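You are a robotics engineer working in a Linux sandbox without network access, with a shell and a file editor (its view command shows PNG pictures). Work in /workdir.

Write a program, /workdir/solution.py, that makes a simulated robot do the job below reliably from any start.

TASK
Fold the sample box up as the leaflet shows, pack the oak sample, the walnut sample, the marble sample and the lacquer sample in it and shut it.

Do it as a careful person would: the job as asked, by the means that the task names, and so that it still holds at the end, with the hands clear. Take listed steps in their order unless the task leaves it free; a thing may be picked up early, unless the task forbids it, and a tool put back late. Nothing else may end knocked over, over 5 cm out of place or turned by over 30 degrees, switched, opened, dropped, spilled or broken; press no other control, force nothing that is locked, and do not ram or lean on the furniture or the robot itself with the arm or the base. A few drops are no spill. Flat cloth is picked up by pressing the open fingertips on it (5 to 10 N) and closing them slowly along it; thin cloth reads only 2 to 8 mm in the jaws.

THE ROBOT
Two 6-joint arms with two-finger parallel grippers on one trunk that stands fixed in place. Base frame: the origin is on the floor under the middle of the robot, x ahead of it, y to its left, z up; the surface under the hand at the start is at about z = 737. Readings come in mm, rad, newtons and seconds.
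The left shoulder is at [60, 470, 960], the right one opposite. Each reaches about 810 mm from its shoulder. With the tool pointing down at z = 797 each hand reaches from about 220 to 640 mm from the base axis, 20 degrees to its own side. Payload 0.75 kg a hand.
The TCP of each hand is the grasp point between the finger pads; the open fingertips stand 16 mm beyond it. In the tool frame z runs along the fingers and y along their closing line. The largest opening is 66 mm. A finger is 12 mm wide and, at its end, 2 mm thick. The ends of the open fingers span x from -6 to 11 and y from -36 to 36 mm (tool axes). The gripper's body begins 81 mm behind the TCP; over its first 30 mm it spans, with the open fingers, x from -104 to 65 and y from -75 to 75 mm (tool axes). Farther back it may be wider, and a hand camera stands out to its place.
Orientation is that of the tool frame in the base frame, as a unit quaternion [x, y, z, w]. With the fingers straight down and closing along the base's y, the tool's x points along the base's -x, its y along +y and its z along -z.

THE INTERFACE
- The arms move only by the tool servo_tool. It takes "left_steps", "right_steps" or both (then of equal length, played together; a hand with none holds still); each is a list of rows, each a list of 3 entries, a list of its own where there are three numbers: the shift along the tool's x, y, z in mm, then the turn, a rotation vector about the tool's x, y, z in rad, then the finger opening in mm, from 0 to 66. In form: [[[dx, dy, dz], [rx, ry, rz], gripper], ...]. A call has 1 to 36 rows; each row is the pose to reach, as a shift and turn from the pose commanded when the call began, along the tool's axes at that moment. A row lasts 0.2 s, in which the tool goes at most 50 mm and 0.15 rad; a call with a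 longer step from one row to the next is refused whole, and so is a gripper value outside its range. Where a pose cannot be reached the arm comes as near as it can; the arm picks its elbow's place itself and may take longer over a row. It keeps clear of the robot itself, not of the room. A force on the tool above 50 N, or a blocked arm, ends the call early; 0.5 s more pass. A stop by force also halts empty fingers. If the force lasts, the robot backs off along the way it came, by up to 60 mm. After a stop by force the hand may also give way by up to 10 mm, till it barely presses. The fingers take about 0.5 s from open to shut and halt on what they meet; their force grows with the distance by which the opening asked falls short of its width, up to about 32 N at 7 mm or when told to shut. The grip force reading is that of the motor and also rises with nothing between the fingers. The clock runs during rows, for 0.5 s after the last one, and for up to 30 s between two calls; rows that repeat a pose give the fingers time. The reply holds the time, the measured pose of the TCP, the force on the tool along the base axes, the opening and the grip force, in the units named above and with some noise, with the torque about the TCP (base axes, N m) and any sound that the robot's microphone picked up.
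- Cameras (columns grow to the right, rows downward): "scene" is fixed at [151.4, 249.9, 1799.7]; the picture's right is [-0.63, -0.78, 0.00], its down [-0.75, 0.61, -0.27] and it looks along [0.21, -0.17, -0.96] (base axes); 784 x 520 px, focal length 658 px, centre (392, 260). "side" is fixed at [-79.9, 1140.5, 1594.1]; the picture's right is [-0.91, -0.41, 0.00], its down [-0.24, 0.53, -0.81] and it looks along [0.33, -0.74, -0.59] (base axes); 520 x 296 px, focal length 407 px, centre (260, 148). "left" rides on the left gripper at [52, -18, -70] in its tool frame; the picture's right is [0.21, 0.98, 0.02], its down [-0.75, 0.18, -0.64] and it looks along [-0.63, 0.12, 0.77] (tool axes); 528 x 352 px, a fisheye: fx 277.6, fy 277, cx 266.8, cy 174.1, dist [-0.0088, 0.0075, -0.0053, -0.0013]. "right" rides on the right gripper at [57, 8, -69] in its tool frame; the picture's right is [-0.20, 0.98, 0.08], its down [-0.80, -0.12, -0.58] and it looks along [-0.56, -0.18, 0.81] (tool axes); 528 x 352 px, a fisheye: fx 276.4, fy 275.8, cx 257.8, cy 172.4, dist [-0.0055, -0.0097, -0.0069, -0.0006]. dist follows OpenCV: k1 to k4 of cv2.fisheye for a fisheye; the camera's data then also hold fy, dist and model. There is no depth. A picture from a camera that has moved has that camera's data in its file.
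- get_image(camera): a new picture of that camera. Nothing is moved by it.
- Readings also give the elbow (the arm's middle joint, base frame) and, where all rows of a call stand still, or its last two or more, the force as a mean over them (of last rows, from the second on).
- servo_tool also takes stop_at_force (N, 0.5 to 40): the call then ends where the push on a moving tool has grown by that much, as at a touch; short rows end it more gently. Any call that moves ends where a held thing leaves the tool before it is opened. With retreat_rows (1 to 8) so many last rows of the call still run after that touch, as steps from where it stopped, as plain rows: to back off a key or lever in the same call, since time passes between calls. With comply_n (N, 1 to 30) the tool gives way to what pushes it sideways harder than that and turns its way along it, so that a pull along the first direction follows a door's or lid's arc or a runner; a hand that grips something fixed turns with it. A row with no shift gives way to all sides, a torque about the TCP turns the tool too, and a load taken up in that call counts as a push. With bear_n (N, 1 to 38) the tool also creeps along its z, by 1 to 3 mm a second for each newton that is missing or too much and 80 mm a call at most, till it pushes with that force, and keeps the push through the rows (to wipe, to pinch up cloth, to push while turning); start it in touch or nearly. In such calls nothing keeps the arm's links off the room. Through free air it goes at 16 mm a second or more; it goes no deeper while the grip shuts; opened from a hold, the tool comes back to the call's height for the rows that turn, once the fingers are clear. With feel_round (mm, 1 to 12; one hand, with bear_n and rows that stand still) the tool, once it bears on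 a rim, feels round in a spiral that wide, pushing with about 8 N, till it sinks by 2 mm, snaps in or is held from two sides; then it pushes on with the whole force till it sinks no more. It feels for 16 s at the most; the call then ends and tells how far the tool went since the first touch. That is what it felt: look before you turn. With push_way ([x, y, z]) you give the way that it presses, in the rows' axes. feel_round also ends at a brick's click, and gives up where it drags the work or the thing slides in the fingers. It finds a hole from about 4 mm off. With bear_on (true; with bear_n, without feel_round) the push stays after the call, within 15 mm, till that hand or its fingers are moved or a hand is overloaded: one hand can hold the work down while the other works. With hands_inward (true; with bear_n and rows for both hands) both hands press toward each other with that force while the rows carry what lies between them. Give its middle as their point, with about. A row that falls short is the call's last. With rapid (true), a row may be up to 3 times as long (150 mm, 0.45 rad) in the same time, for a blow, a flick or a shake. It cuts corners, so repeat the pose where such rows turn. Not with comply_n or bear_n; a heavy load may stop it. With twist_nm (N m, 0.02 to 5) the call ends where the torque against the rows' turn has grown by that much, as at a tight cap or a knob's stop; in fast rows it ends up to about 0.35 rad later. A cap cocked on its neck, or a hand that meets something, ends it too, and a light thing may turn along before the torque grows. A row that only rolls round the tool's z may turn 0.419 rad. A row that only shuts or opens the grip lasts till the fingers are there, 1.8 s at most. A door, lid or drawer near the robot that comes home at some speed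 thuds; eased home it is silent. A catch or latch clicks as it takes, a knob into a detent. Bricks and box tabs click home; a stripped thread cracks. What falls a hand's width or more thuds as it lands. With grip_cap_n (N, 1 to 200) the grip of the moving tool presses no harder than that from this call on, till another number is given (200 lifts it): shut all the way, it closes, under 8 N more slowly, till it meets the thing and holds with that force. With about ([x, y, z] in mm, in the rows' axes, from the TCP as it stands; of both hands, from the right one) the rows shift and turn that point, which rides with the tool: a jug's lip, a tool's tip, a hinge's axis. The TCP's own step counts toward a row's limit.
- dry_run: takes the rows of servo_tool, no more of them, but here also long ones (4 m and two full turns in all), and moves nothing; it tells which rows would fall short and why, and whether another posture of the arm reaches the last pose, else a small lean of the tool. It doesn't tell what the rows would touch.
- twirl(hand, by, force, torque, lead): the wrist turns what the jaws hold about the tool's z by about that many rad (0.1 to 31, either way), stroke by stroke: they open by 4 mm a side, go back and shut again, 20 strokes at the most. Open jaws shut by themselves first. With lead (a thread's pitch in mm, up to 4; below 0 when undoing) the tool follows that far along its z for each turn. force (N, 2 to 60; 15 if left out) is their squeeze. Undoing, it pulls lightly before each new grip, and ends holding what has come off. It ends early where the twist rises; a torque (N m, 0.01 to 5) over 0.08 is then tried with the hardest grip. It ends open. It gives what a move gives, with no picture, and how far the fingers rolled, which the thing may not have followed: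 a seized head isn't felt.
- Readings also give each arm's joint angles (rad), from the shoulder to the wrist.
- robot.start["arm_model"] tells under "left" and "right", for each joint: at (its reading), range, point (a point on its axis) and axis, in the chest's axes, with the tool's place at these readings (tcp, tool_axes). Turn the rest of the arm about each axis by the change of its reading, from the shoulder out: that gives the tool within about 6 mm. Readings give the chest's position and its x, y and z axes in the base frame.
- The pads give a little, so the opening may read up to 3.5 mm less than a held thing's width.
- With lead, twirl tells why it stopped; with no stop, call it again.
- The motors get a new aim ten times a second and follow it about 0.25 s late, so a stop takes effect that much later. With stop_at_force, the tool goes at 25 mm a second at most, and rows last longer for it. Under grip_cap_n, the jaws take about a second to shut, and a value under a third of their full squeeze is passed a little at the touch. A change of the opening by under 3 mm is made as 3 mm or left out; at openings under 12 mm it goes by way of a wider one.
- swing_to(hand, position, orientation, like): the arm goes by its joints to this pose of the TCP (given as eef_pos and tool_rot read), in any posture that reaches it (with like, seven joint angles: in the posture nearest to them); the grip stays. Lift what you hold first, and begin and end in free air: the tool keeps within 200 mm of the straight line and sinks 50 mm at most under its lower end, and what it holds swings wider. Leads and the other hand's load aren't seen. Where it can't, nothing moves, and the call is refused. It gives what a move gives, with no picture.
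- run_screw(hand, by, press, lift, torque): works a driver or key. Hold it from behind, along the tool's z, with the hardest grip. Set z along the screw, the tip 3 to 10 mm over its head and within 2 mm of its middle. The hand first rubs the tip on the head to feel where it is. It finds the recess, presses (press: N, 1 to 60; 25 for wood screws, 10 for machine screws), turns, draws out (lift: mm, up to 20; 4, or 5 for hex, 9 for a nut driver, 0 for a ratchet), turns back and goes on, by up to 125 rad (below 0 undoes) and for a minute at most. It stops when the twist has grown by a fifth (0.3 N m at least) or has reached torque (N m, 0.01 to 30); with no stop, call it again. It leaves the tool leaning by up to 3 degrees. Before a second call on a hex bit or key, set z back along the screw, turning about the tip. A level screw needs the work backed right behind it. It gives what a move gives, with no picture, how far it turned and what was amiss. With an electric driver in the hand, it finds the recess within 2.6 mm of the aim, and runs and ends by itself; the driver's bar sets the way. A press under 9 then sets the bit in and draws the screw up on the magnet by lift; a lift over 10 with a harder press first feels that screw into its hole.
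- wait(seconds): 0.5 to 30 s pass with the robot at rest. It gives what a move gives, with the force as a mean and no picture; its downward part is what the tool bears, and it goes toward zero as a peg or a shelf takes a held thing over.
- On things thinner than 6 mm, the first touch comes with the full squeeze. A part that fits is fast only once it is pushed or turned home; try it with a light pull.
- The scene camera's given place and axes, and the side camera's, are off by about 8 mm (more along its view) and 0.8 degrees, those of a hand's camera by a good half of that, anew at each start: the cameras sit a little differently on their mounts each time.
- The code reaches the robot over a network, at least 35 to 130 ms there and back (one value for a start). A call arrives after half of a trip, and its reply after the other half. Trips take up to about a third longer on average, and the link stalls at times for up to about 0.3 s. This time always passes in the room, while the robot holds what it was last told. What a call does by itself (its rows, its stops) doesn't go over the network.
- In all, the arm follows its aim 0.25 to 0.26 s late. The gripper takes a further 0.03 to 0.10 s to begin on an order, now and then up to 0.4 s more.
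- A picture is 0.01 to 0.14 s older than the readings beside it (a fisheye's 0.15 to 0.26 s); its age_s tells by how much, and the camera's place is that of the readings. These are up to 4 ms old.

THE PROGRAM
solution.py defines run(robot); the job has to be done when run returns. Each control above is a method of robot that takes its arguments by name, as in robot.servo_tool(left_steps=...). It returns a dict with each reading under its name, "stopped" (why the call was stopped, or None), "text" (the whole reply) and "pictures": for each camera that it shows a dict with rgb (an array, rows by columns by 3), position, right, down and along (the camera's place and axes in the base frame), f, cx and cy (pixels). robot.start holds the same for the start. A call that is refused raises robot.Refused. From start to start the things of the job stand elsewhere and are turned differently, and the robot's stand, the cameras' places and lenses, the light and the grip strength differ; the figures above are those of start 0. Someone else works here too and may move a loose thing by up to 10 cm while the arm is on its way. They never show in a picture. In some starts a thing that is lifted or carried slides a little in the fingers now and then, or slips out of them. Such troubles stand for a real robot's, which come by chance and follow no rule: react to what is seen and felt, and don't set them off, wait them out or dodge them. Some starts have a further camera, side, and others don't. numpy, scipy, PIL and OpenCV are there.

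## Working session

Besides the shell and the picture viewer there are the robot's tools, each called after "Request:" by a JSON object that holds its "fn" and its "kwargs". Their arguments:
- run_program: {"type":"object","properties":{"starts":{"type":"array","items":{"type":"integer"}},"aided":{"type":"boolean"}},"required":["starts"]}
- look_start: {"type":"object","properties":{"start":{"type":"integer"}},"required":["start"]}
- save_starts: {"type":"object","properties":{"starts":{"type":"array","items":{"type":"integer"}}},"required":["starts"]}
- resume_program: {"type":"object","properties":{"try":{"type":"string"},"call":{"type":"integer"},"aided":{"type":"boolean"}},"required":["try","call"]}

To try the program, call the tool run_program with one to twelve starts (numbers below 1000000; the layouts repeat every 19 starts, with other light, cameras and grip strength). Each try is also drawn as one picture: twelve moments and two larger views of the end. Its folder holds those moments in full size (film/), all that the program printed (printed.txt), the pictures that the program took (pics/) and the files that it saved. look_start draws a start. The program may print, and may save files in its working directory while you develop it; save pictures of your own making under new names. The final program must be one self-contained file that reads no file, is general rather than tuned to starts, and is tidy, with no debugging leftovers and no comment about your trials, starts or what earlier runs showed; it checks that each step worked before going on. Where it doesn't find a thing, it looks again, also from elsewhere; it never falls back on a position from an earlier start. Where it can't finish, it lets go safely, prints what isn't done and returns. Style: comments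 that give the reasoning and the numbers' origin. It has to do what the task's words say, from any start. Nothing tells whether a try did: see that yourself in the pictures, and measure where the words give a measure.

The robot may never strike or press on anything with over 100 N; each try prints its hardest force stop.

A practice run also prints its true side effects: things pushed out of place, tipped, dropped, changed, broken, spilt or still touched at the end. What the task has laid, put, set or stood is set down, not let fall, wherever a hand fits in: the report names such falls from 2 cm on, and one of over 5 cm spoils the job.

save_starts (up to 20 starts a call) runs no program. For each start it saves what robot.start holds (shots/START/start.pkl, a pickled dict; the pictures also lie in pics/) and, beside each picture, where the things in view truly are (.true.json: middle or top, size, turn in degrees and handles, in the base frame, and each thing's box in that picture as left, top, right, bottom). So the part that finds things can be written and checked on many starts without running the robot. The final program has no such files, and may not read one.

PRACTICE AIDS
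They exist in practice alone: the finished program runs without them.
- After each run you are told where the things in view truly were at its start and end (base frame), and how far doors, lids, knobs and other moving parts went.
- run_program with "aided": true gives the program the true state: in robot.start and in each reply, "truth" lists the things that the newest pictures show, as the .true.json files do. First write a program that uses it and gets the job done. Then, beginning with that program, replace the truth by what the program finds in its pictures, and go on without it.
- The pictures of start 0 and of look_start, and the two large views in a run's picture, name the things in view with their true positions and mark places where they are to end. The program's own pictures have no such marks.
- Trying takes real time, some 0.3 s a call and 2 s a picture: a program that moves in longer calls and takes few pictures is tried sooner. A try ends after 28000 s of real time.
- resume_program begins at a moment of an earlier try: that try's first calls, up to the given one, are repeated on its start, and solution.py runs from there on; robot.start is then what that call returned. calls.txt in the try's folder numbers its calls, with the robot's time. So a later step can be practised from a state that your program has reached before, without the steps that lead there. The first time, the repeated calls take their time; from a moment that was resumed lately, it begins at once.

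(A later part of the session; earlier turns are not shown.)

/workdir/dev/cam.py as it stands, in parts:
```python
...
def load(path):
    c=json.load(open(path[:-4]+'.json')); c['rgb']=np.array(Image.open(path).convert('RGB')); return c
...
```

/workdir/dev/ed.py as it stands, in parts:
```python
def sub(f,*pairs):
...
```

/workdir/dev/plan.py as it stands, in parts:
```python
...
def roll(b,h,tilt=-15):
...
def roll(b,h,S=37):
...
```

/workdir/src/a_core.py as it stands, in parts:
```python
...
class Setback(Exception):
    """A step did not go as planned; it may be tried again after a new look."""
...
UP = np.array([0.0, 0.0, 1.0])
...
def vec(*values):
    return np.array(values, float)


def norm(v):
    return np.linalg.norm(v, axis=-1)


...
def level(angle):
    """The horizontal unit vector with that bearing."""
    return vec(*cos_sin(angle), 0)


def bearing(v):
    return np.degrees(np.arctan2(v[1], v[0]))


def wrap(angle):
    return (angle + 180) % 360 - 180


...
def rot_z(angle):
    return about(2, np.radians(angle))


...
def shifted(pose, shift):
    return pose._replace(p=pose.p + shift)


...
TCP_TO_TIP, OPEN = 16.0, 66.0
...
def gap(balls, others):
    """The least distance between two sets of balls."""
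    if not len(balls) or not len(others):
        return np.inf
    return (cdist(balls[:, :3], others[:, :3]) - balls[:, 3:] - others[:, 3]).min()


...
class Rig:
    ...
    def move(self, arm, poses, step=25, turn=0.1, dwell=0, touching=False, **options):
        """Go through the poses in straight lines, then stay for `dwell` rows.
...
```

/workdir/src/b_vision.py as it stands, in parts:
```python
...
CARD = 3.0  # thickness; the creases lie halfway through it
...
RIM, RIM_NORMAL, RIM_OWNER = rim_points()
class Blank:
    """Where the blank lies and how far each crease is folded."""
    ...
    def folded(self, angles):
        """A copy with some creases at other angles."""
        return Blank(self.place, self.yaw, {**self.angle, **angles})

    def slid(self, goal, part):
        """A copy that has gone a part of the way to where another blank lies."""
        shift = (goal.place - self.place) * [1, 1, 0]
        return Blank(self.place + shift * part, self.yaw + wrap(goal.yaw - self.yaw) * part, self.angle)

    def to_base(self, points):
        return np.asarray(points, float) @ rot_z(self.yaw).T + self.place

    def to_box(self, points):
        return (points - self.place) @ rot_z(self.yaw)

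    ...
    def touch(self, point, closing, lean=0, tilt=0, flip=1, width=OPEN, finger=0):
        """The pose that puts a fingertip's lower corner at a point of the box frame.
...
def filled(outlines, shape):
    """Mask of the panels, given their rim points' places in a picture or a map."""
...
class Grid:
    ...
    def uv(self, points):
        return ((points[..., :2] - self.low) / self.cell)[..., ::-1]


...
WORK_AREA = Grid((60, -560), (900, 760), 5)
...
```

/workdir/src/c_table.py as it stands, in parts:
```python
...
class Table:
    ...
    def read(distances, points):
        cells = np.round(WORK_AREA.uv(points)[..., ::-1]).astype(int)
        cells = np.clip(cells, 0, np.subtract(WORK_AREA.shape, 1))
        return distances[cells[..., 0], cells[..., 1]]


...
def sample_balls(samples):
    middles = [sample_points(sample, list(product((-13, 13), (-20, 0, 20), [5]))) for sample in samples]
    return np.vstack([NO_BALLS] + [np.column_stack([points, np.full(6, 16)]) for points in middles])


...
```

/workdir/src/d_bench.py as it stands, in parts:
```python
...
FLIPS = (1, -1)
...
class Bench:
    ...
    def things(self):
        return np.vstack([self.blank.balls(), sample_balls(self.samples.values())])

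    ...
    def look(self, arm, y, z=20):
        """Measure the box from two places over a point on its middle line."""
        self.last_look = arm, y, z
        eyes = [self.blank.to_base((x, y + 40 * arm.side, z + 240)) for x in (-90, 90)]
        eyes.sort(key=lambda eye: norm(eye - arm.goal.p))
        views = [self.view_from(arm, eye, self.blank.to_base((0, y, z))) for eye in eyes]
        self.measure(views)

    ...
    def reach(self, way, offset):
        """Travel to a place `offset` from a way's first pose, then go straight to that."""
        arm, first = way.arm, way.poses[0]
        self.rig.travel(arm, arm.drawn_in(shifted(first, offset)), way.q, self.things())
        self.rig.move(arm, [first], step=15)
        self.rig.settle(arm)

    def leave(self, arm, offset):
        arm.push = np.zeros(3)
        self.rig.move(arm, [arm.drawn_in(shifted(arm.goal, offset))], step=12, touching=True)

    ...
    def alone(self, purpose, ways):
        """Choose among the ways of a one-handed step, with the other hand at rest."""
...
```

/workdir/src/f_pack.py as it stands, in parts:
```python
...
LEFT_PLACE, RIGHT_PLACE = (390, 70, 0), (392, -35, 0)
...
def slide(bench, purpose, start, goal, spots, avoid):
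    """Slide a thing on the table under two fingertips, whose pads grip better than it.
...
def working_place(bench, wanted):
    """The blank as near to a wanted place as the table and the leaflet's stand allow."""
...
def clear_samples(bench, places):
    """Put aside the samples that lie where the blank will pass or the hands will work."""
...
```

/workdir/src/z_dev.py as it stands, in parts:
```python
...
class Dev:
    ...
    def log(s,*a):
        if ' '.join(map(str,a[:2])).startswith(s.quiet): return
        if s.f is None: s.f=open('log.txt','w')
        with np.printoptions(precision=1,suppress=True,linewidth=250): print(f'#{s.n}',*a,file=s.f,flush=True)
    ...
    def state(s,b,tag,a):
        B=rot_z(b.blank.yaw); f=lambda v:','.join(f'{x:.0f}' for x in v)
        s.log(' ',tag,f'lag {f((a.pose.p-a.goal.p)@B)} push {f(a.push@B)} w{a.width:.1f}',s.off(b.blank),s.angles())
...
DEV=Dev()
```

```bash
cd /workdir && cat src/f_pack.py src/g_run.py src/z_dev.py; cat dev/logs.sh dev/mk.py dev/ed.py
```

```text
# ---------------------------------------------------------------- making room and packing

# Where the box is worked on (x, y, yaw): first well within the left hand's reach, then
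# within the right's. The hands reach about 590 mm from their shoulders at this height.
LEFT_PLACE, RIGHT_PLACE = (390, 70, 0), (392, -35, 0)


def take_stock(bench):
    """Find the blank, the table, the leaflet's stand and the samples."""
    for arm in bench.rig.arms:
        bench.rest(arm)
    views = [bench.picture()] + [bench.view_from(arm, vec(330, 250 * arm.side, 1170),
                                                 vec(420, 150 * arm.side, TABLE_Z)) for arm in bench.rig.arms]
    for view in views:
        view.learn_colours(WORK_AREA.at_height(TABLE_Z))
    search_blank(views, bench.blank)
    # Views from different heights and rolls tell the joints' errors apart.
    views = bench.survey([(250, 330, 0), (70, 380, -80), (-100, 330, -130),
                          (-280, 380, 0), (-100, 300, 80), (70, 280, 130)])
    scene = bench.picture()
    if place_fixed_camera(scene, bench.blank):
        bench.scene_camera = scene.p, scene.R
        scene.develop()
        views.append(scene)
    bench.table = Table(views, bench.blank)
    bench.rig.obstacles = bench.table.obstacles
    found = spot_samples(views, bench.table, bench.blank, SAMPLE_AREA)
    bench.samples = name_samples(found, list(SAMPLE_COLOURS))
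    for name in SAMPLE_COLOURS:
        if name not in bench.samples:
            search_sample(bench, name)


def search_sample(bench, name):
    """Look over the whole table for a sample, with more cameras each time."""
    views = []
    for arm, y in ((None, 0), (bench.rig.right, -300), (bench.rig.right, -50),
                   (bench.rig.left, 100), (bench.rig.left, 400)):
        for idle in bench.rig.arms:
            if idle is not arm:
                bench.rest(idle)
        views.append(bench.view_from(arm, vec(430, y, 1130), vec(430, y, TABLE_Z)) if arm else bench.picture())
        found = name_samples(spot_samples(views, bench.table, bench.blank, SAMPLE_AREA),
                             [other for other in SAMPLE_COLOURS if other not in bench.packed])
        if name in found:
            bench.samples.update(found)
            return
    raise Setback(f"the {name} sample was not found")


def respot(bench, name, view):
    """Update a sample from a close view; tells how far it lay from where it was thought."""
    old = bench.samples[name].p
    found = spot_samples([view], bench.table, bench.blank, Grid(old[:2] - 75, old[:2] + 76, 1.5))
    found = [sample for sample in found if norm(sample.p - old) < 35]
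    if not found:
        DEV.log("respot failed", name, found)  # DEV
        return np.inf
    bench.samples[name] = found[0]
    DEV.sample(name, found[0], old)  # DEV
    return norm(found[0].p - old)


def sight_sample(bench, name):
    """See exactly where a sample lies now, since it may have been moved."""
    for _ in range(2):
        place = bench.samples[name].p
        arm = min(bench.rig.arms, key=lambda arm: norm(arm.shoulder - place))
        bench.release()
        bench.rest(bench.rig.other(arm))
        if respot(bench, name, bench.view_from(arm, place + UP * 230, place)) < np.inf:
            return
        search_sample(bench, name)
    raise Setback(f"the {name} sample was not recognised from close by")


def slide(bench, purpose, start, goal, spots, avoid):
    """Slide a thing on the table under two fingertips, whose pads grip better than it.

    A spot is a point in the thing's frame, the bearing of the jaws and their opening.
    """
    def make(spot, lean, flip):
        point, closing, width = spot
        poses = [start.slid(goal, part).touch(vec(*point), closing, lean, 0, flip, width)
                 for part in np.linspace(0, 1, 5)]
        return [shifted(poses[0], UP * 10)] + poses

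    options = list(product(spots, (0, 20, -20, 35, -35, 48, -48), FLIPS))
    way = bench.alone(purpose, [way for arm in bench.rig.arms for way in bench.rig.ways(
        arm, make, options, lambda spot, lean, flip: 2 * spots.index(spot) + 0.2 * abs(lean), avoid)])
    bench.reach(way, UP * 60)
    way.arm.push = -10 * UP
    bench.rig.move(way.arm, way.poses[1:2], dwell=1)
    way.arm.push = way.arm.push + 4 * level(bearing(way.poses[-1].p - way.poses[1].p))  # for friction
    bench.rig.move(way.arm, way.poses[2:], step=7, turn=0.04)
    bench.rig.insist(way.arm)
    DEV.state(bench, "slid", way.arm)  # DEV
    bench.leave(way.arm, UP * 70)
    return way.arm


def working_place(bench, wanted):
    """The blank as near to a wanted place as the table and the leaflet's stand allow."""
    table, z = bench.table, bench.blank.place[2]
    flat = Blank((0, 0, 0), 0).rim()[0]
    # Where the fingertips will press, and the floor's corners, need the table under them.
    borne = mirrored([(15, -200), (91, -87), (150, 30), (150, 60), (15, 345)])
    borne = np.column_stack([borne, np.zeros(len(borne))])
    changes = sorted(product(range(-40, 81, 8), range(-24, 161, 8), range(-12, 45, 4)),
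                     key=lambda change: norm(vec(*change) * [1.3, 1, 2.5]))
    for change in changes:
        x, y, yaw = np.add(wanted, change)
        blank = Blank((x, y, z), yaw)
        if (table.read(table.inside, blank.to_base(borne)).min() >= 8
                and table.read(table.from_stand, blank.to_base(flat)).min() >= 25):
            return blank
    raise GiveUp("the table has no room for the blank within reach of both hands")


def slide_box(bench, wanted):
    blank, goal = bench.blank, working_place(bench, wanted)
    DEV.log("goal", goal.place, goal.yaw)  # DEV
    for _ in range(4):
        if norm(goal.place - blank.place) < 14 and abs(wrap(goal.yaw - blank.yaw)) < 4:
            return
        clear_samples(bench, [blank, goal, working_place(bench, RIGHT_PLACE)])
        # Pressed at a wall's end, the blank turns with the hand more readily than on its floor.
        spots = [((x, y, 2), 90, 50) for y in (110, 160) for x in (84, -84)]
        arm = slide(bench, "slide the box", blank, goal,
                    spots + [((0, 50, 2), closing, OPEN) for closing in (0, 90)], bench.things())
        blank.place, blank.yaw = blank.slid(goal, 1).place, blank.slid(goal, 0.9).yaw
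        bench.look(arm, 70)
    raise Setback("the box does not follow the fingertips")


def clear_samples(bench, places):
    """Put aside the samples that lie where the blank will pass or the hands will work."""
    grid = WORK_AREA
    swept = sum(filled(grid.uv(start.slid(goal, part).rim()[0]), grid.shape)
                for start, goal in zip(places, places[1:]) for part in np.linspace(0, 1, 12))
    # The hand that rolls the front wall up starts low in front of it.
    front = places[-1].to_base([(x, y, 0) for x, y in mirrored([(30, -300), (45, -180)])])
    cv2.fillConvexPoly(swept, grid.uv(front).astype(np.int32), 1)
    free = grid.cell * ndimage.distance_transform_edt(swept == 0)
    for name in sorted(bench.samples, key=lambda name: bench.samples[name].p[1]):
        if bench.table.read(free, sample_balls([bench.samples[name]])).min() < 26:
            sight_sample(bench, name)
            bring(bench, name, lambda: spare_places(bench, name, free))


def spare_places(bench, name, free):
    """Places to put a sample down, the handiest first; `free` maps the room there is."""
    table, sample = bench.table, bench.samples[name]
    others = sample_balls([other for other in bench.samples.values() if other is not sample])
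    places = []
    for p in WORK_AREA.at_height(table.z)[::2, ::2][((free > 42) & (table.inside > 36)
                                                     & (table.from_stand > 65))[::2, ::2]]:
        to_shoulder = min((arm.shoulder - p for arm in bench.rig.arms), key=norm)[:2]
        if p[0] > PLATFORM_X + 60 and 250 < norm(to_shoulder) < 660:
            # Lengthwise toward the shoulder, a leaning hand can take it from farther off.
            place = sample._replace(p=p, yaw=bearing(to_shoulder) + 90)
            jaws = np.column_stack([sample_points(place, [(-36, 0, 5), (36, 0, 5)]), (12, 12)])
            room = min(gap(np.vstack([sample_balls([place]), jaws]), others),
                       table.read(free, sample_balls([place])).min() - 24)
            if room > 8:
                places.append((0.1 * norm(p - sample.p) + 0.5 * max(norm(to_shoulder) - 560, 0)
                               - min(room, 16), place))
    return [place for _, place in sorted(places, key=lambda entry: entry[0])[:120:4]]


def carry_ways(bench, name, goal):
    """Ways to take a sample by its long sides and to put it down at `goal`."""
    start, walls = bench.samples[name], bench.blank.balls()
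    others = [other for other in (*bench.samples.values(), *bench.packed.values()) if other is not start]
    parts = np.linspace(0, 1, int(norm(goal.p - start.p) / 30) + 4)
    places = start.p + np.outer(parts, goal.p - start.p)
    # It is carried low, just over the other samples, and higher only to clear the walls.
    near_wall = cdist(places[:, :2], walls[:, :2]).min(axis=1, initial=np.inf) < 80
    places[:, 2] = start.p[2] + np.where(near_wall, 62, 30)
    if gap(np.column_stack([places + UP * 42, np.full(len(places), 45)]), walls) < 0:
        return []

    def make(lean, flip, half_turns):
        def at(p, part, width):
            yaw = start.yaw + part * (wrap(2 * (goal.yaw - start.yaw)) / 2 + 180 * half_turns)
            return Blank(p, yaw).touch(UP * 4, 0, lean, 0, flip, width)

        return [at(start.p + UP * 35, 0, OPEN), at(start.p, 0, OPEN),
                *[at(p, part, start.size[0]) for p, part in zip(places, parts)], at(goal.p, 1, start.size[0] + 6)]

    return [way for arm in bench.rig.arms for way in bench.rig.ways(
        arm, make, product((0, 12, -12, 24, -24, 36, -36), FLIPS, (0, 1, -1)),
        lambda lean, flip, half_turns: 0.25 * abs(lean) + 2 * abs(half_turns),
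        np.vstack([walls, sample_balls(others)]) - [0, 0, 0, 6])]


def carry(bench, name, goal, ways):
    rig = bench.rig
    way = bench.alone(f"carry the {name} sample", ways)
    arm = way.arm
    bench.reach(way, UP * 30)
    if respot(bench, name, bench.picture(arm)) > 15:
        raise Setback(f"the {name} sample has moved")
    ways = [other for other in carry_ways(bench, name, goal)
            if other.arm is arm and abs(other.q - way.q).max() < 0.5]
    _, down, *carried, put = rig.best(ways, f"take the {name} sample").poses
    rig.move(arm, [shifted(down, UP * 22)], step=15)
    rig.settle(arm)
    rig.move(arm, [down], step=8)
    rig.settle(arm)
    rig.move(arm, [opened(down, 0)], dwell=4, touching=True, grip_cap_n=200)
    DEV.state(bench, "gripped", arm)  # DEV
    width = arm.width
    if not 38 < width < 56:
        raise Setback(f"the {name} sample was not gripped")
    try:
        for stretch in (carried[:1], carried[1:], carried[-1:], [put]):
            rig.move(arm, [opened(pose, 0) for pose in stretch], step=12, touching=stretch[0] is put)
            if arm.width < width - 10:
                raise Setback(f"the {name} sample slipped out of the fingers")
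    except Setback:
        if arm.width >= width - 10:  # still held, so it goes back to where it lay
            rig.move(arm, [opened(carried[0]._replace(p=vec(*carried[0].p[:2], arm.goal.p[2])), 0),
                           opened(down, 0)], step=12, touching=True)
        raise
    DEV.state(bench, "put", arm)  # DEV
    rig.move(arm, [opened(put, width + 10)], dwell=3, touching=True)
    bench.samples[name] = goal
    bench.leave(arm, UP * 65)
    DEV.sample(name, goal, goal.p)  # DEV


def bring(bench, name, goals):
    """Carry a sample to the first of `goals()` that a hand can; else draw it nearer first."""
    for _ in range(3):
        for goal in goals():
            ways = carry_ways(bench, name, goal)
            if ways:
                return carry(bench, name, goal, ways)
        draw_nearer(bench, name)
        sight_sample(bench, name)
    raise Setback(f"no hand can carry the {name} sample")


def draw_nearer(bench, name):
    """Bring a sample that is hard to reach or to grip to a handier place."""
    grid, sample = WORK_AREA, bench.samples[name]
    free = grid.cell * ndimage.distance_transform_edt(filled(grid.uv(bench.blank.rim()[0]), grid.shape) == 0)
    others = sample_balls([other for other in bench.samples.values() if other is not sample])
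    for goal in spare_places(bench, name, free):
        ways = carry_ways(bench, name, goal)
        if ways:
            return carry(bench, name, goal, ways)
        track_balls = sample_balls([sample._replace(p=p) for p in np.linspace(sample.p, goal.p, 8)[1:]])
        if gap(track_balls, others) > 0 and bench.table.read(free, track_balls).min() > 18:
            slide(bench, f"draw the {name} sample nearer", Blank(sample.p, sample.yaw), Blank(goal.p, sample.yaw),
                  [(0, 0, SAMPLE_SIZE[2])], (24,), 7, np.vstack([bench.blank.balls(), others]))
            bench.samples[name] = sample._replace(p=goal.p)
            return None
    raise Setback(f"there is no handier place for the {name} sample")


def pack(bench, name):
    """Put a sample on the box's floor, clear of where the flap and the wings come down."""
    blank = bench.blank
    sight_sample(bench, name)

    def slots():
        places = [blank.to_base((x, y, CARD)) for y in (42, -28) for x in (35, -35)]
        return [bench.samples[name]._replace(p=p, yaw=blank.yaw) for p in places
                if all(norm(p - other.p) > 50 for other in bench.packed.values())]

    bring(bench, name, slots)
    bench.packed[name] = bench.samples.pop(name)


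# ---------------------------------------------------------------- the job

def refine_calibration(bench):
    """Add close views of the blank where the hands will work on it."""
    bench.survey([(-130, 220, 0), (0, 300, 70), (200, 230, -60)])


STEPS = [
    ("find the blank and the samples", take_stock),
    ("slide the blank within reach", slide_box, LEFT_PLACE),
    ("calibrate the hands", refine_calibration),
    *[(f"fold the {side}", fold_side, side) for side in ("right side", "left side")],
    *[(f"fold the {ear}", fold_ear, ear) for ear in ("right back ear", "left back ear")],
    ("slide the box to the right hand", slide_box, RIGHT_PLACE),
    *[(f"fold the {ear}", fold_ear, ear) for ear in ("right front ear", "left front ear")],
    ("fold and lock the front wall", fold_front),
    ("raise the back wall", raise_back_wall),
    ("fold the right wing", fold_in_jaws, "right wing", (116, 262), 85, 76),
    ("fold the left wing", fold_in_jaws, "left wing", (-116, 262), 85, 76),
    ("fold the flap", fold_in_jaws, "flap", (0, 318), 68, 55, 25),
    *[(f"pack the {name} sample", pack, name) for name in SAMPLE_COLOURS],
    ("shut the box", shut_lid),
]


def attempt(bench, step, arguments):
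    """Do a step; after a setback let go, see how the box stands and try again."""
    for tries_left in range(4, -1, -1):
        try:
            if tries_left < 4:
                bench.let_go()
                if bench.table:
                    bench.look(*bench.last_look)
            return step(bench, *arguments)
        except Setback as setback:
            DEV.log("SETBACK", setback)  # DEV
            if DEV.give_up(setback): raise GiveUp(setback)  # DEV
            if not tries_left:
                raise GiveUp(setback) from None


def run(robot):
    bench = Bench(robot)
    bench = DEV.begin(bench)  # DEV
    for index, (what, step, *arguments) in enumerate(STEPS):
        if DEV.step(bench, index, what): continue  # DEV
        try:
            attempt(bench, step, arguments)
        except GiveUp as reason:
            print(f"Could not {what}: {reason}.")
            break  # DEV
            print("Not done:", "; ".join(entry[0] for entry in STEPS[index:]))
            break
    try:
        bench.let_go()
    except Setback as setback:
        print(f"The hands could not be drawn back: {setback}.")
import pickle, time, zlib, base64, traceback
def freeze(o,top=False):
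    if isinstance(o,Arm) and not top: return ('@arm',o.name)
    if isinstance(o,Rig): return ('@rig',[freeze(a.__dict__) for a in o.arms],{k:v for k,v in o.__dict__.items() if k not in('robot','arms','left','right')})
    if isinstance(o,View): return ('@obj','View',freeze({k:v for k,v in o.__dict__.items() if k in 'arm rgb focal centre fisheye p R robot_balls reading width on_tool'.split()}))
    if isinstance(o,(Bench,Blank,Table)): return ('@obj',type(o).__name__,freeze({k:v for k,v in o.__dict__.items() if k!='sightings'}))
    if isinstance(o,Way): return None
    if hasattr(o,'_fields'): return ('@nt',type(o).__name__,[freeze(x) for x in o])
    if isinstance(o,dict): return {k:freeze(v) for k,v in o.items()}
    if isinstance(o,(list,tuple)): return type(o)(freeze(x) for x in o)
    if isinstance(o,np.ndarray): return o.astype(np.float16) if o.size>20000 and o.dtype==float else o.copy()
    return o
def thaw(o,C):
    if isinstance(o,tuple) and o and isinstance(o[0],str) and o[0][:1]=='@':
        if o[0]=='@arm': return getattr(C['rig'],o[1])
        if o[0]=='@nt': return globals()[o[1]](*thaw(o[2],C))
        if o[0]=='@rig':
            r=C['rig']=Rig.__new__(Rig); r.__dict__.update(o[2]); r.robot=C.get('robot'); r.arms=[Arm.__new__(Arm) for _ in o[1]]; r.left,r.right=r.arms
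            for a,d in zip(r.arms,o[1]): a.__dict__.update(thaw(d,C))
            return r
        k=globals()[o[1]]; x=k.__new__(k); x.__dict__.update(thaw(o[2],C))
        if k is Bench: x.sightings=[]; x.__dict__.setdefault('last_look',(x.rig.left,0,20))
        return x
    if isinstance(o,dict): return {k:thaw(v,C) for k,v in o.items()}
    if isinstance(o,(list,tuple)): return type(o)(thaw(x,C) for x in o)
    if isinstance(o,np.ndarray) and o.dtype==np.float16: return o.astype(float)
    return o
def abbr(n): return dict(flap='FL',lid='L').get(n) or ''.join(w[0] for w in n.split()).upper()
class Dev:
    n=0; truth={}; f=None; t=0; STATE=None; first=0; last=99; cheat=False; k=0; match=None; quiet=('plan look','plan rest','plan take','plan fold','plan raise','plan swing')
    def log(s,*a):
        if ' '.join(map(str,a[:2])).startswith(s.quiet): return
        if s.f is None: s.f=open('log.txt','w')
        with np.printoptions(precision=1,suppress=True,linewidth=250): print(f'#{s.n}',*a,file=s.f,flush=True)
    def reply(s,control,r):
        s.n+=1; s.t=r.get('t',s.t); s.take(r)
        for l in r['text'].split('\n'):
            if l and not l.startswith(('t:','left_','right_','chest','left joints','right joints','taken')): s.log('!!',control,l[:160])
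    def take(s,r):
        s.fresh={t['name'].replace('sample box ','').replace('lid ',''):dict(t,n=s.n) for t in r.get('truth',[])}; s.truth=dict(s.truth,**s.fresh)
    def save(s,name,obj): open(name+'.pkz','wb').write(zlib.compress(pickle.dumps(obj),1))
    def begin(s,b):
        s.take(b.rig.robot.start)
        if s.STATE:
            st,s.first,s.n,s.truth=pickle.loads(zlib.decompress(base64.b64decode(s.STATE))); b=thaw(st,dict(robot=b.rig.robot))
        return b
    def step(s,b,i,what):
        if not s.first<=i<=s.last: return True
        s.save(f'state_{i}',(freeze(b),i,s.n,s.truth)); s.log('=====',i,what,f't={s.t:.0f}')
    setbacks=0; patience=4
    def give_up(s,e):
        s.setbacks+='sample' not in str(e); return s.setbacks>=s.patience
    def off(s,k):
        t=s.truth.get('sample box')
        if not t: return ''
        d=-k.to_box(vec(*t['centre'][:2],t['foot_top_z'][0]))
        return f"err {d[0]:.1f},{d[1]:.1f},{d[2]:.1f},{wrap(k.yaw-t['yaw']):.1f}"+(f" tilt{t['tilt']}" if t['tilt'] else '')
    def angles(s): return ' '.join(f"{abbr(n)}={s.fresh[n]['now']:.0f}" for n in PANELS if n in s.fresh and abs(s.fresh[n].get('now',0))>1.5)
    def state(s,b,tag,a):
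        B=rot_z(b.blank.yaw); f=lambda v:','.join(f'{x:.0f}' for x in v)
        s.log(' ',tag,f'lag {f((a.pose.p-a.goal.p)@B)} push {f(a.push@B)} w{a.width:.1f}',s.off(b.blank),s.angles())
    def sample(s,name,x,old):
        t=s.truth.get(name+' sample'); s.log('  sample',name,x.p[:2],'moved',round(norm(x.p-old)),round(float(x.score),2),*(['err',x.p[:2]-t['centre'][:2],round(wrap(2*(x.yaw-t['yaw']))/2)] if t else []))
    def before(s,b,views):
        s.fresh={k:t for k,t in s.truth.items() if t['n']>s.n-2*len(views)}
        s.save(f'look_{s.n:04d}',(freeze(b),freeze(views),s.truth,list(s.fresh)))
        if s.cheat:
            for n in PANELS:
                if 'now' in s.fresh.get(n,{}): b.blank.angle[n]=float(s.fresh[n]['now'])*(abs(s.fresh[n]['now'])>1)
            if 0<b.blank.angle['wall top']+b.blank.angle['inner wall']<50: b.blank.angle['inner wall']+=b.blank.angle['wall top']; b.blank.angle['wall top']=0
            b.unsure=[]
    def after(s,b,found):
        k=b.blank; T=lambda n:s.fresh.get(n,{}).get('now')
        s.log('  look',*s.match,'' if found else 'LOST',k.place[:2].round(),round(k.yaw),s.off(k),' '.join(f"{abbr(n)}={k.angle[n]:.0f}"+(f'({T(n):.0f})' if T(n) is not None and abs(T(n)-k.angle[n])>2.5 else '') for n in PANELS if abs(k.angle[n])>1.5 or abs(T(n) or 0)>2.5))
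DEV=Dev()
#!/bin/bash
# logs.sh [pattern] [tail n] [run prefix]
p=${3:-$(ls /workdir/runs | tail -1 | cut -d_ -f1)}
for d in /workdir/runs/${p}_*; do echo "## $(basename $d)"; grep -E -- "${1:-.}" $d/log.txt | tail -n ${2:-400} | cut -c1-${W:-190}; grep -A12 Traceback $d/printed.txt | tail -6; done
"""mk.py [final] [extra.py|code|state_N.pkz] : build solution.py from src/*.py"""
import sys,glob,re,base64,pickle,zlib
final='final' in sys.argv
src=''.join(open(f).read() for f in sorted(glob.glob('/workdir/src/[a-y]_*.py')))
if final: src=''.join(l for l in src.splitlines(True) if not l.rstrip().endswith('# DEV'))
else:
    src+=open('/workdir/src/z_dev.py').read()
    for a in sys.argv[1:]:
        if a.endswith('.pkz'): d=open(a,'rb').read(); src+=f'\nDEV.STATE={base64.b64encode(d)!r}\n'; print('resume at call',pickle.loads(zlib.decompress(d))[2])
        else: src+='\n'+(open(a).read() if a.endswith('.py') else a)+'\n'
open('/workdir/solution.py','w').write(src); compile(src,'solution.py','exec'); print(len(src.splitlines()),'lines')
def sub(f,*pairs):
    import glob
    p=glob.glob(f'/workdir/src/{f}_*.py')[0] if len(f)==1 else f; s=open(p).read()
    for a,b in zip(pairs[::2],pairs[1::2]):
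        if isinstance(a,tuple):
            i=s.index(a[0]); j=s.index(a[1],i+1) if a[1] else len(s); s=s[:i]+b+s[j:]
        else:
            assert s.count(a)==1,(s.count(a),a); s=s.replace(a,b)
    open(p,'w').write(s)
```

```bash
cd /workdir && for r in 053 054; do dev/logs.sh "slid|goal|look|SETBACK" 22 $r; done; grep -n "def drag" -A22 dev/plan.py | head -50
```

```text
## 053_start1
#38 ===== 1 slide the blank within reach t=82
#38 goal [390.   70.  738.1] 0
#84 plan slide the box left ((0, 50, 2), 90, 0, 1, 66.0) 48 48
#93   look 242 252  [389.  90.] -10 err -3.3,3.0,1.3,0.2 
#93 plan slide the box left ((0, 50, 2), 135, 0, -1, 66.0) 48 48
#103   look 217 255  [390.  85.] -10 err -2.4,2.5,1.5,0.3 
#103 plan slide the box left ((0, 50, 2), 135, 0, -1, 66.0) 48 48
#113   look 235 252  [390.  84.] -10 err -2.7,2.1,1.4,0.2 
#113 plan slide the box left ((0, 50, 2), 135, 0, -1, 66.0) 48 48
#122   look 243 252  [391.  82.] -10 err -1.6,2.0,1.5,0.2 
#122 SETBACK the box does not follow the fingertips
## 053_start14
#38 ===== 1 slide the blank within reach t=77
#38 goal [390.   70.  736.8] 0
#78 SETBACK the marble sample has moved
## 054_start1
#213 plan slide the box left (((84, 110, 2), 90, 50), 0, 1) 48 48
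#220   slid lag -5,-5,1 push 1,-4,-11 w49.9 err -1.5,3.7,0.3,0.9 
#225   look 266 267  [372.  93.] -13 err -1.5,2.9,0.4,0.8 
#225 plan slide the box left (((84, 110, 2), 90, 50), 0, 1) 48 48
#232   slid lag -2,1,1 push -1,-3,-11 w49.1 err -1.5,2.9,0.4,0.8 
#237   look 266 268  [373.  93.] -13 err -0.8,3.3,0.3,0.7 
#237 SETBACK the box does not follow the fingertips
#242   look 237 254  [372.  92.] -13 err -1.4,1.8,0.2,0.6 
#242 goal [390.   70.  737.2] 0
#242 plan slide the box left (((84, 110, 2), 90, 50), 0, -1) 47 47
#248   slid lag -3,-0,1 push -0,-0,-11 w49.9 err -2.4,1.6,0.2,0.6 
#253   look 238 248  [373.  93.] -13 err -2.0,2.1,0.5,0.8 
#253 plan slide the box left (((84, 110, 2), 90, 50), 0, 1) 48 48
#260   slid lag -2,1,0 push -1,-2,-10 w49.7 err -2.0,2.1,0.5,0.8 
#265   look 262 264  [372.  93.] -13 err -1.6,2.6,0.4,0.5 
#265 plan slide the box left (((84, 110, 2), 90, 50), 0, 1) 48 48
#274   slid lag -2,1,1 push -2,-3,-11 w49.4 err -2.8,3.3,0.4,0.5 
#279   look 263 265  [373.  92.] -14 err -2.0,2.5,0.5,0.5 
#279 plan slide the box left (((84, 110, 2), 90, 50), 0, 1) 48 48
#285   slid lag -3,-0,0 push -1,-0,-11 w49.9 err -2.0,2.5,0.5,0.5 
#290   look 262 264  [372.  92.] -13 err -2.3,2.4,0.4,0.5 
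#290 SETBACK the box does not follow the fingertips
## 054_start14
#196 plan slide the box left (((84, 110, 2), 90, 50), 0, 1) 48 48
#202   slid lag -2,0,-1 push -2,0,-9 w50.0 err 4.3,3.0,-0.4,-0.2 
#207   look 304 305  [382.  78.] -6 err 3.5,2.5,-0.4,-0.2 
#207 plan slide the box left (((84, 110, 2), 90, 50), 0, 1) 48 48
#213   slid lag -2,1,-1 push -1,1,-9 w50.0 err 1.3,4.3,-0.4,-1.2 
#218   look 304 306  [383.  77.] -5 err 4.1,3.4,-0.3,-0.0 
#218 SETBACK the box does not follow the fingertips
#223   look 288 290  [383.  77.] -5 err 3.9,3.2,-0.3,0.0 
#223 goal [390.   70.  736.7] 0
#223 plan slide the box left (((84, 110, 2), 90, 50), 0, -1) 48 48
#229   slid lag -3,1,-1 push -1,0,-9 w50.0 err 4.0,2.2,-0.3,0.0 
#234   look 283 285  [383.  77.] -5 err 3.9,2.4,-0.3,0.2 
#234 plan slide the box left (((84, 110, 2), 90, 50), 0, 1) 48 48
#240   slid lag -2,1,-1 push -1,-1,-9 w49.5 err 3.8,3.4,-0.3,0.2 
#245   look 302 306  [382.  77.] -5 err 3.2,2.9,-0.0,-0.1 
#245 plan slide the box left (((84, 110, 2), 90, 50), 0, 1) 48 48
#251   slid lag -3,0,-1 push -0,1,-9 w50.2 err 2.2,2.8,-0.0,-0.1 
#256   look 306 306  [383.  77.] -5 err 2.9,3.5,-0.1,0.0 
#256 plan slide the box left (((84, 110, 2), 90, 50), 0, 1) 48 48
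#262   slid lag -3,1,-1 push -1,-0,-9 w49.8 err 2.9,3.5,-0.1,0.0 
#267   look 304 305  [384.  77.] -5 err 4.3,3.5,-0.3,0.0 
#267 SETBACK the box does not follow the fingertips
145:def drag(b,h,p,d,turn=0,want=0):
146-    b.setbox(); hold(b,h,p,F=10,want=want); a=b.A[h]
147-    b.go(**{h:[(a.goal[0]+np.array(d),Rz(turn)@a.goal[1])]},free=False,step=6); release(b,h,70); b.state('dragged',h); b.setbox()
148-def pick(b,h,name):
149-    t=b.T()[name+' sample']; c=b.BR.T@(np.array(t['centre'])-b.Bp); az=t['yaw']-np.degrees(np.arctan2(b.BR[1,0],b.BR[0,0]))
150-    mk=lambda lean,flip,z=4,g=66:[finger(b,[c[0],c[1],z],az,lean,0,flip,g,which=0)]
151-    o,q=best(b,h,mk,list(itertools.product((0,15,-15,30,-30),(1,-1))),now(b,OTHER[h]),cost=lambda l,f:abs(l)*.3)
152-    travel(b,h,mk(*o,26)[0],q,fix=1); b.go(**{h:mk(*o)}); b.go(**{h:mk(*o,4,0)},hold=4,grip_cap_n=200); b.state('picked',h); b.go(**{h:mk(*o,40,0)})
153-def ear(b,h,sx,sy,sig,over=140,r=35,phi0=0):
154-    a=b.A[h]; b.setbox(); H=np.array([91.5*sx,83*sy,1.5])
155-    d=b.BR.T@(a.sh-b.Bp)-H; home=np.degrees(np.arctan2(d[1],d[0]))
156-    def P(phi,s,o,g=9,ahead=18,z=46):
157-        co,si=cs(phi); R=Rz(home)@Ry(o[0])@Rz(-home)@Rz(sx*sy*(phi+ahead))@frame([0,0,-1],[o[1],0,0])
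158-        return b.W(H+Ry(sx*(90-s))@[-sx*r*si,sy*r*co,46]+[0,0,z-46],R,g,np.array([0,0,-13]))
159-    mk=lambda *o:[P(p,sig,o) for p in np.linspace(phi0-18,over,6)]
160-    o,q=best(b,h,mk,list(itertools.product((0,8,15,22,30),(1,-1))),now(b,OTHER[h]),cost=lambda l,f:l*.7,cap=15)
161-    go=lambda *w,**k:b.go(**{h:list(w)},**k)
162-    travel(b,h,P(phi0,sig,o,36,0),q,z=90,fix=1)
163-    go(P(phi0,sig,o,9,0),hold=4,grip_cap_n=200); b.state('in',h)
164-    if phi0<20: go(P(-3,sig-7,o,9,0),P(0,sig-7,o),P(25,sig-7,o),free=False,step=5); b.state('start',h)
165-    go(*[P(p,sig,o) for p in np.linspace(max(40,phi0),over,7)],free=False,step=7); b.state('ear',h)
166-    b.wait(12)
167-    go(*[P(p,sig,o,9,18*(p>90)) for p in(125,110,95,90)],P(90,sig,o,25,0),P(90,sig,o,25,0),P(90,sig,o,25,0,85),step=8); b.state('free',h)
```

```bash
cd /workdir && cat > tmp/e1.py <<'EOF'
exec(open('/workdir/dev/ed.py').read())
sub('f', ('def slide(bench, purpose', 'def working_place'), '',
('def slide_box', 'def clear_samples'), '''def distance_map(mask):
    return WORK_AREA.cell * ndimage.distance_transform_edt(mask == 0)


def pushes(bench, goal):
    """Pushes on the blank's edge, those that bring it nearest to `goal` first.

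    A thing that drags on the table goes along the push and turns by the push's moment
    about its middle. Each push is a rim point's index and the blank's places on its way.
    """
    blank, table = bench.blank, bench.table
    turn = wrap(goal.yaw - blank.yaw)
    shift = (goal.to_base(DRAG_MIDDLE) - blank.to_base(DRAG_MIDDLE)) @ rot_z(blank.yaw + turn / 2)
    wanted = vec(*shift[:2], np.radians(turn) * DRAG_RADIUS)
    rim, outward, _ = blank.rim()
    outline, samples = blank.to_box(rim[::3]), sample_balls(bench.samples.values())
    beside = table.read(distance_map(filled(WORK_AREA.uv(rim), WORK_AREA.shape)), rim + 14 * outward)
    straight = norm(sum(np.roll(outward, k, axis=0) for k in (-1, 0, 1))) > 2.9

    def room(place):
        points = place.to_base(outline)
        return min(table.read(table.from_stand, points).min(), gap(np.pad(points, [(0, 0), (0, 1)]), samples))

    found, least_room = [], min(room(blank), 6)
    for index in np.flatnonzero((rim[:, 2] < blank.place[2] + CARD) & straight & (beside > 9))[::3]:
        for slant in (0, 15, -15, 30, -30):  # well within what the pad's friction holds
            force = -rot_z(slant) @ RIM_NORMAL[index]
            motion = force + np.cross(RIM[index] - DRAG_MIDDLE, force) * UP / DRAG_RADIUS
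            length = min(motion @ wanted / norm(motion), 200)
            count = int(np.ceil(length / 20))
            places, step = [blank], motion / norm(motion) * length / max(count, 1)
            for _ in range(count):
                place = places[-1].slid(step * [1, 1, 0], np.degrees(step[2] / DRAG_RADIUS), DRAG_MIDDLE)
                if room(place) < least_room or min(
                        table.read(table.inside, other.to_base(RIM[index] + 8 * RIM_NORMAL[index]))
                        for other in (blank, place)) < 8:
                    break
                places.append(place)
            gain = norm(wanted) - norm(wanted - step * (len(places) - 1))
            if gain > 3:
                found.append((gain * (1 - abs(slant) / 300), index, places))
    return [entry[1:] for entry in sorted(found, key=lambda entry: -entry[0])]


def push_blank(bench, goal):
    """Push the blank toward `goal` with the pad of a finger that slides on the table.

    Pressing on it would not do: the fingers' ends grip card no better than the table does.
    """
    rig = bench.rig
    for index, places in pushes(bench, goal):
        def make(lean, flip):
            def at(place, off, z):
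                point = RIM[index] * [1, 1, 0] + RIM_NORMAL[index] * off + UP * z
                return place.touch(point, bearing(RIM_NORMAL[index]), lean, -8, flip, OPEN, 1)

            return [at(places[0], 8, 10), at(places[0], 8, 0), *[at(place, 0, 0) for place in places]]

        ways = [way for arm in rig.arms for way in rig.ways(
            arm, make, product((0, 15, -15, 30, -30), FLIPS), lambda lean, flip: 0.3 * abs(lean), bench.things())]
        if ways:
            way = bench.alone("push the blank", ways)
            bench.reach(way, UP * 60)
            way.arm.push = -6 * UP
            rig.move(way.arm, way.poses[1:2], dwell=1)
            way.arm.push = way.arm.push + 2 * level(bearing(way.poses[-1].p - way.poses[1].p))  # for friction
            rig.move(way.arm, way.poses[2:], step=7, turn=0.04)
            DEV.state(bench, f"pushed {RIM[index]} to {places[-1].place} {places[-1].yaw:.0f}", way.arm)  # DEV
            bench.leave(way.arm, UP * 70)
            bench.blank.place, bench.blank.yaw = places[-1].place, places[-1].yaw
            return bench.look(way.arm, 70)
    raise Setback("no hand reaches to push the blank")


def slide_box(bench, wanted):
    blank, goal = bench.blank, working_place(bench, wanted)
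    DEV.log("goal", goal.place, goal.yaw)  # DEV
    for _ in range(8):
        if norm(goal.place - blank.place) < 10 and abs(wrap(goal.yaw - blank.yaw)) < 3:
            return
        clear_samples(bench, [blank, goal, working_place(bench, RIGHT_PLACE)])
        push_blank(bench, goal)
    raise Setback("the blank does not get to its place")


''',
'''    swept = sum(filled(grid.uv(start.slid(goal, part).rim()[0]), grid.shape)
                for start, goal in zip(places, places[1:]) for part in np.linspace(0, 1, 12))
''','''    rims = [place.folded(bench.blank.angle).rim()[0] for place in places]
    swept = sum(filled(grid.uv(rim), grid.shape) for ends in zip(rims, rims[1:]) for rim in np.linspace(*ends, 12))
''',
'free = grid.cell * ndimage.distance_transform_edt(swept == 0)','free = distance_map(swept)',
'free = grid.cell * ndimage.distance_transform_edt(filled(grid.uv(bench.blank.rim()[0]), grid.shape) == 0)\n    others = sample_balls([other for other in bench.samples.values() if other is not sample])\n',
'free = distance_map(filled(WORK_AREA.uv(bench.blank.rim()[0]), WORK_AREA.shape))\n',
'    grid, sample = WORK_AREA, bench.samples[name]\n','',
('        track_balls = ','    raise Setback(f"there is no handier'),'',
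'''(390, 70, 0), (392, -35, 0)
''','''(398, 70, 0), (392, -35, 0)
# The middle of the blank's area, and the area's mean distance from there.
DRAG_MIDDLE, DRAG_RADIUS = vec(0, 68, 0), 160
''')
sub('b', ('    def slid(self','    def to_base'),'''    def slid(self, shift, turn, pivot):
        """A copy that has turned about a point of the box frame while that has shifted."""
        return Blank(self.to_base(pivot + rot_z(turn / 2) @ shift - rot_z(turn) @ pivot), self.yaw + turn, self.angle)

''')
EOF
python3 tmp/e1.py; cat dev/kin.py
```

```text
"""kinematic dry run: kin.py [-v] state files or layouts"""
exec(open('/workdir/dev/load.py').read())
import io
def send(s,arm,rows,longest,options):
    arm.command=rows[-1][0]; arm.reading=arm.goal_q-arm.offset; arm.width=rows[-1][1] or 50; DEV.t+=.2*len(rows)+.7; DEV.n+=1; s.clicks=2
Rig.send=send; Rig.pin_command=lambda s,a:None; Rig.wait=lambda s,t:setattr(DEV,'t',DEV.t+t)
Bench.picture=lambda s,a=None:None; Bench.measure=lambda s,v:None; Bench.survey=lambda s,x:None; Dev.state=Dev.sample=Dev.save=lambda *a:None
def respot(*a): return 0
def check_packed(*a): pass
def go(b,tag):
    DEV.f=io.StringIO(); DEV.n=DEV.t=0; t0=time.time(); res='ok'
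    for i,(what,step,*args) in list(enumerate(STEPS))[1:]:
        DEV.step(b,i,what)
        try: step(b,*args)
        except (Setback,GiveUp) as e: res=f'FAIL {i} {what}: {e}'; break
        if what=='fold the flap': b.blank.angle['back wall']=38
    L=DEV.f.getvalue().splitlines(); print('##',tag,res,f't={DEV.t:.0f} n={DEV.n} cpu={time.time()-t0:.0f}')
    for l in L:
        if '-v' in sys.argv or re.search(PAT,l): print('  ',l)
PAT=([a[2:] for a in sys.argv if a[:2]=='-g']+['goal|tight|draw'])[0]
for a in sys.argv[1:]:
    if a[0]=='-': continue
    if a.isdigit():
        b=Bench(Fake(int(a))); b.table,b.blank,F=pickle.load(open('/workdir/tmp/tables.pkl','rb'))[int(a)]; b.samples=name_samples(F,list(SAMPLE_COLOURS)); b.rig.obstacles=b.table.obstacles; b.rig.table_z=b.table.z
        for arm in b.rig.arms: b.rest(arm)
    else: b=thaw(pickle.loads(zlib.decompress(open(a,'rb').read()))[0],{})
    go(b,a)
```

```bash
cd /workdir && sed -i 's/^Bench.picture=lambda s,a=None:None;/Bench.picture=lambda s,a=None:None; Dev.state0=Dev.state;/; s/^def respot/Dev.state=lambda s,b,tag,a: s.log(tag) if tag.startswith("pushed") else None\ndef respot/' dev/kin.py && python3 dev/mk.py "DEV.cheat=True" && (python3 dev/kin.py "-ggoal|pushed|tight" 0 1 2 3 4 5 6 7 8 > tmp/k1.txt 2>&1 & python3 dev/kin.py "-ggoal|pushed|tight" 9 10 11 12 13 14 15 16 17 18 > tmp/k2.txt 2>&1; wait); cat tmp/k1.txt tmp/k2.txt | sed -E 's/([0-9]+)\.[0-9]*/\1/g; s/ +/ /g' | cut -c1-150 | awk '/^##/{print ""; printf "%s\n", $0; next} /pushed/{n=$0; sub(/.*pushed /,"",n); printf "%s | ", n; next} {printf "%s | ", $0}' | sed -E 's/ 7[0-9][0-9] ?\]/]/g; s/ 1 ?\] to/]>/g'
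```

```text
2051 lines
Traceback (most recent call last): |  File "/workdir/dev/kin.py", line 25, in <module> |  b=Bench(Fake(int(a))); b.table,b.blank,F=pickle.load(open('/workdir/tmp/tables.pkl','rb'))[int(a)]; b.samples=name_samples(F,list(SAMPLE_COLOURS)); b |  ~~~~~~~~~~~~~~~~~~~~~~~~~~~~~~~~~~~~~~~~~~~~~~~~~^^^^^^^^ | KeyError: 0 | Traceback (most recent call last): |  File "/workdir/dev/kin.py", line 25, in <module> |  b=Bench(Fake(int(a))); b.table,b.blank,F=pickle.load(open('/workdir/tmp/tables.pkl','rb'))[int(a)]; b.samples=name_samples(F,list(SAMPLE_COLOURS)); b |  ~~~~~~~~~~~~~~~~~~~~~~~~~~~~~~~~~~~~~~~~~~~~~~~~~^^^^^^^^ | KeyError: 9 | 
```

```bash
cd /workdir && cat tmp/t3.py; cat dev/load.py; ls runs | tail -30 | tr '\n' ' '; python3 -c "
exec(open('/workdir/dev/load.py').read()); print(list(pickle.load(open('/workdir/tmp/tables.pkl','rb'))))"
```

```text
exec(open('/workdir/dev/load.py').read())
out=[]; keep={}
for d in sorted(glob.glob('runs/051*')):
    rig,V0,V,T,b=replay(d); t0=time.time()
    S=[(v,b) for v in V0+V if v.arm]
    m,n,sd=calibrate(rig,S,(40,30,20,10,5,3,3))
    print(d,place_fixed_camera(V[-1],b))
    for v in V: v.develop()
    tb=Table(V,b); t1=time.time()
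    F=spot_samples(V,tb,b,Grid((150,-540),(780,700),3)); print(len(tb.obstacles),round(t1-t0,1),round(time.time()-t1,1))
    for f in F:
        k=min([k for k in T if k.endswith(' sample')],key=lambda k:norm(f.p[:2]-T[k]['centre'][:2])); print('  ',k,f.p[:2]-T[k]['centre'][:2],wrap(2*(f.yaw-T[k]['yaw']))/2,f.colour,round(f.score,2),f.size[:2],T[k]['size'],[n for n,g in name_samples(F,list(SAMPLE_COLOURS)).items() if g is f])
    im=np.dstack([(tb.inside>0)*200,(tb.from_stand==0)*255,filled(WORK_AREA.uv(b.rim()[0]),WORK_AREA.shape)*255]).astype(np.uint8); out.append(im[::-1,::-1]); keep[int(d.split('start')[1])%19]=(tb,b,F)
sheet(out,3); pickle.dump(keep,open('tmp/tables.pkl','wb'))
import glob,json,pickle,sys,time
for _f in sorted(glob.glob('/workdir/src/*.py')): exec(compile(open(_f).read(),_f,'exec'))
from PIL import Image
np.set_printoptions(precision=2,suppress=True,linewidth=220)
DEV.f=sys.stdout
class Fake:
    Refused=KeyError
    def __init__(s,n):
        s.start=pickle.load(open(f'/workdir/shots/{n}/start.pkl','rb')); s.T={}
        for f in glob.glob(f'/workdir/shots/{n}/pics/*.true.json'):
            for t in json.load(open(f))['things']: s.T[t['name']]=t
def sheet(ims,cols,out='/workdir/tmp/s.png'):
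    ims=list(ims); ims+=[ims[0]*0]*(-len(ims)%cols)
    Image.fromarray(np.vstack([np.hstack(ims[i:i+cols]) for i in range(0,len(ims),cols)])).save(out)
def replay(d):
    rec,T=pickle.load(open(d+'/rec.pkl','rb'))
    class R: start=rec[0]
    rig=Rig(R); V0=[View(p,rig,getattr(rig,k,None)) for k,p in rec[0]['pictures'].items()]; M={v.arm.name:v.on_tool for v in V0 if v.arm}; V=[]
    def home(a): a.reading=a.posture(Pose(vec(290,330*a.side,960),hand_axes(90),66))
    for r in rec[1:]:
        (k,p),=r['pictures'].items(); [home(a) for a in rig.arms]; a=getattr(rig,k,None)
        if a:
            Rt=from_rotvec(to_rotvec(vec(p['right'],p['down'],p['along']).T))@M[k][1].T; a.reading=a.posture(Pose(p['position']-Rt@M[k][0],Rt,66))
        V.append(View(p,rig,a))
    for v in V0: v.learn_colours(WORK_AREA.at_height(737))
    b=Blank([0,0,737],0); search_blank(V0,b)
    for v in V0+V: v.learn_colours(WORK_AREA.at_height(737),b.to_base(np.mgrid[-80:80:10,-170:300:10,3:4].T[0]))
    return rig,V0,V,T,b
def overlay(v,b,e=None):
    im=v.rgb.copy(); im[v.hidden>0]=im[v.hidden>0]//2+[60,0,0]
    for u in v.project(b.rim()[0]): cv2.circle(im,tuple(np.round(np.clip(u,-999,999)).astype(int).tolist()),0,(255,0,255),-1)
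    for u in (e or find_edges(v,b,4)).uv: cv2.circle(im,tuple(np.round(u).astype(int).tolist()),1,(0,255,0),-1)
    return im
033_start4 034_start4 035_start4 036_start4 037_start4 038_start4 039_start4 040_start4 041_start4 042_start4 043_start4 044_start4 045_start4 046_start4 047_start4 048_start4 049_start4 050_start12 051_start1 051_start10 051_start12 051_start16 051_start33 051_start5 052_start1 052_start14 053_start1 053_start14 054_start1 054_start14 [1, 10, 12, 16, 14, 5]
```

```bash
cd /workdir && cat > dev/kin2.sh <<'EOF'
#!/bin/bash
# kin2.sh pattern items... (two processes)
p=$1; shift; a=("$@"); h=$(( (${#a[@]}+1)/2 ))
python3 /workdir/dev/kin.py "-g$p" "${a[@]:0:$h}" > /workdir/tmp/k1.txt 2>&1 &
python3 /workdir/dev/kin.py "-g$p" "${a[@]:$h}" > /workdir/tmp/k2.txt 2>&1; wait
cat /workdir/tmp/k1.txt /workdir/tmp/k2.txt | sed -E 's/([0-9]+)\.[0-9]*/\1/g; s/ +/ /g; s/ 7[0-9][0-9] ?\]/]/g; s/ 1 ?\] to/]>/g; s/^ #[0-9]+ //; s/pushed //' | cut -c1-150 | awk '/^##/{print ""; printf "%s\n", $0; next} {printf "%s | ", $0}'; echo
EOF
chmod +x dev/kin2.sh; dev/kin2.sh "goal|pushed|tight" 1 5 10 12 14 16
```

```text
## 1 ok t=1051 n=303 cpu=8
goal [398 70] 0 | [-95 286]> [383 69] -1 | [-133 127]> [394 65] -1 | goal [392 -35] 0 | [ -7 336]> [395 -34] 0 | 
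## 5 FAIL 1 slide the blank within reach: there is no handier place for the oak sample t=60 n=26 cpu=3
goal [398 70] 4 | 
## 10 FAIL 4 fold the left side: no hand reaches to fold the left side t=259 n=96 cpu=3
goal [390 54] 8 | tight travel left [-10, -11, -13, -15, -13] | [ 17 336]> [346 33] 6 | [ 12 -188]> [362 56] 13 | tight travel left [-4, -5, -7, -5, -7] | [-119 170]> [383 60] 6 | 
## 12 FAIL 1 slide the blank within reach: there is no handier place for the marble sample t=61 n=27 cpu=3
goal [430 102] 12 | 
## 14 ok t=1053 n=308 cpu=7
goal [398 70] 0 | [ 21 336]> [399 70] -1 | goal [392 -35] 0 | [ -7 336]> [401 -35] 0 | 
## 16 FAIL 17 pack the marble sample: no hand can carry the marble sample t=1033 n=311 cpu=8
goal [398 70] 0 | [100 285]> [382 76] -10 | [ -86 -178]> [404 68] -2 | goal [392 -35] 0 | [ -7 336]> [404 -35] -0 | [91 96]> [393 -35] 1 | 
```

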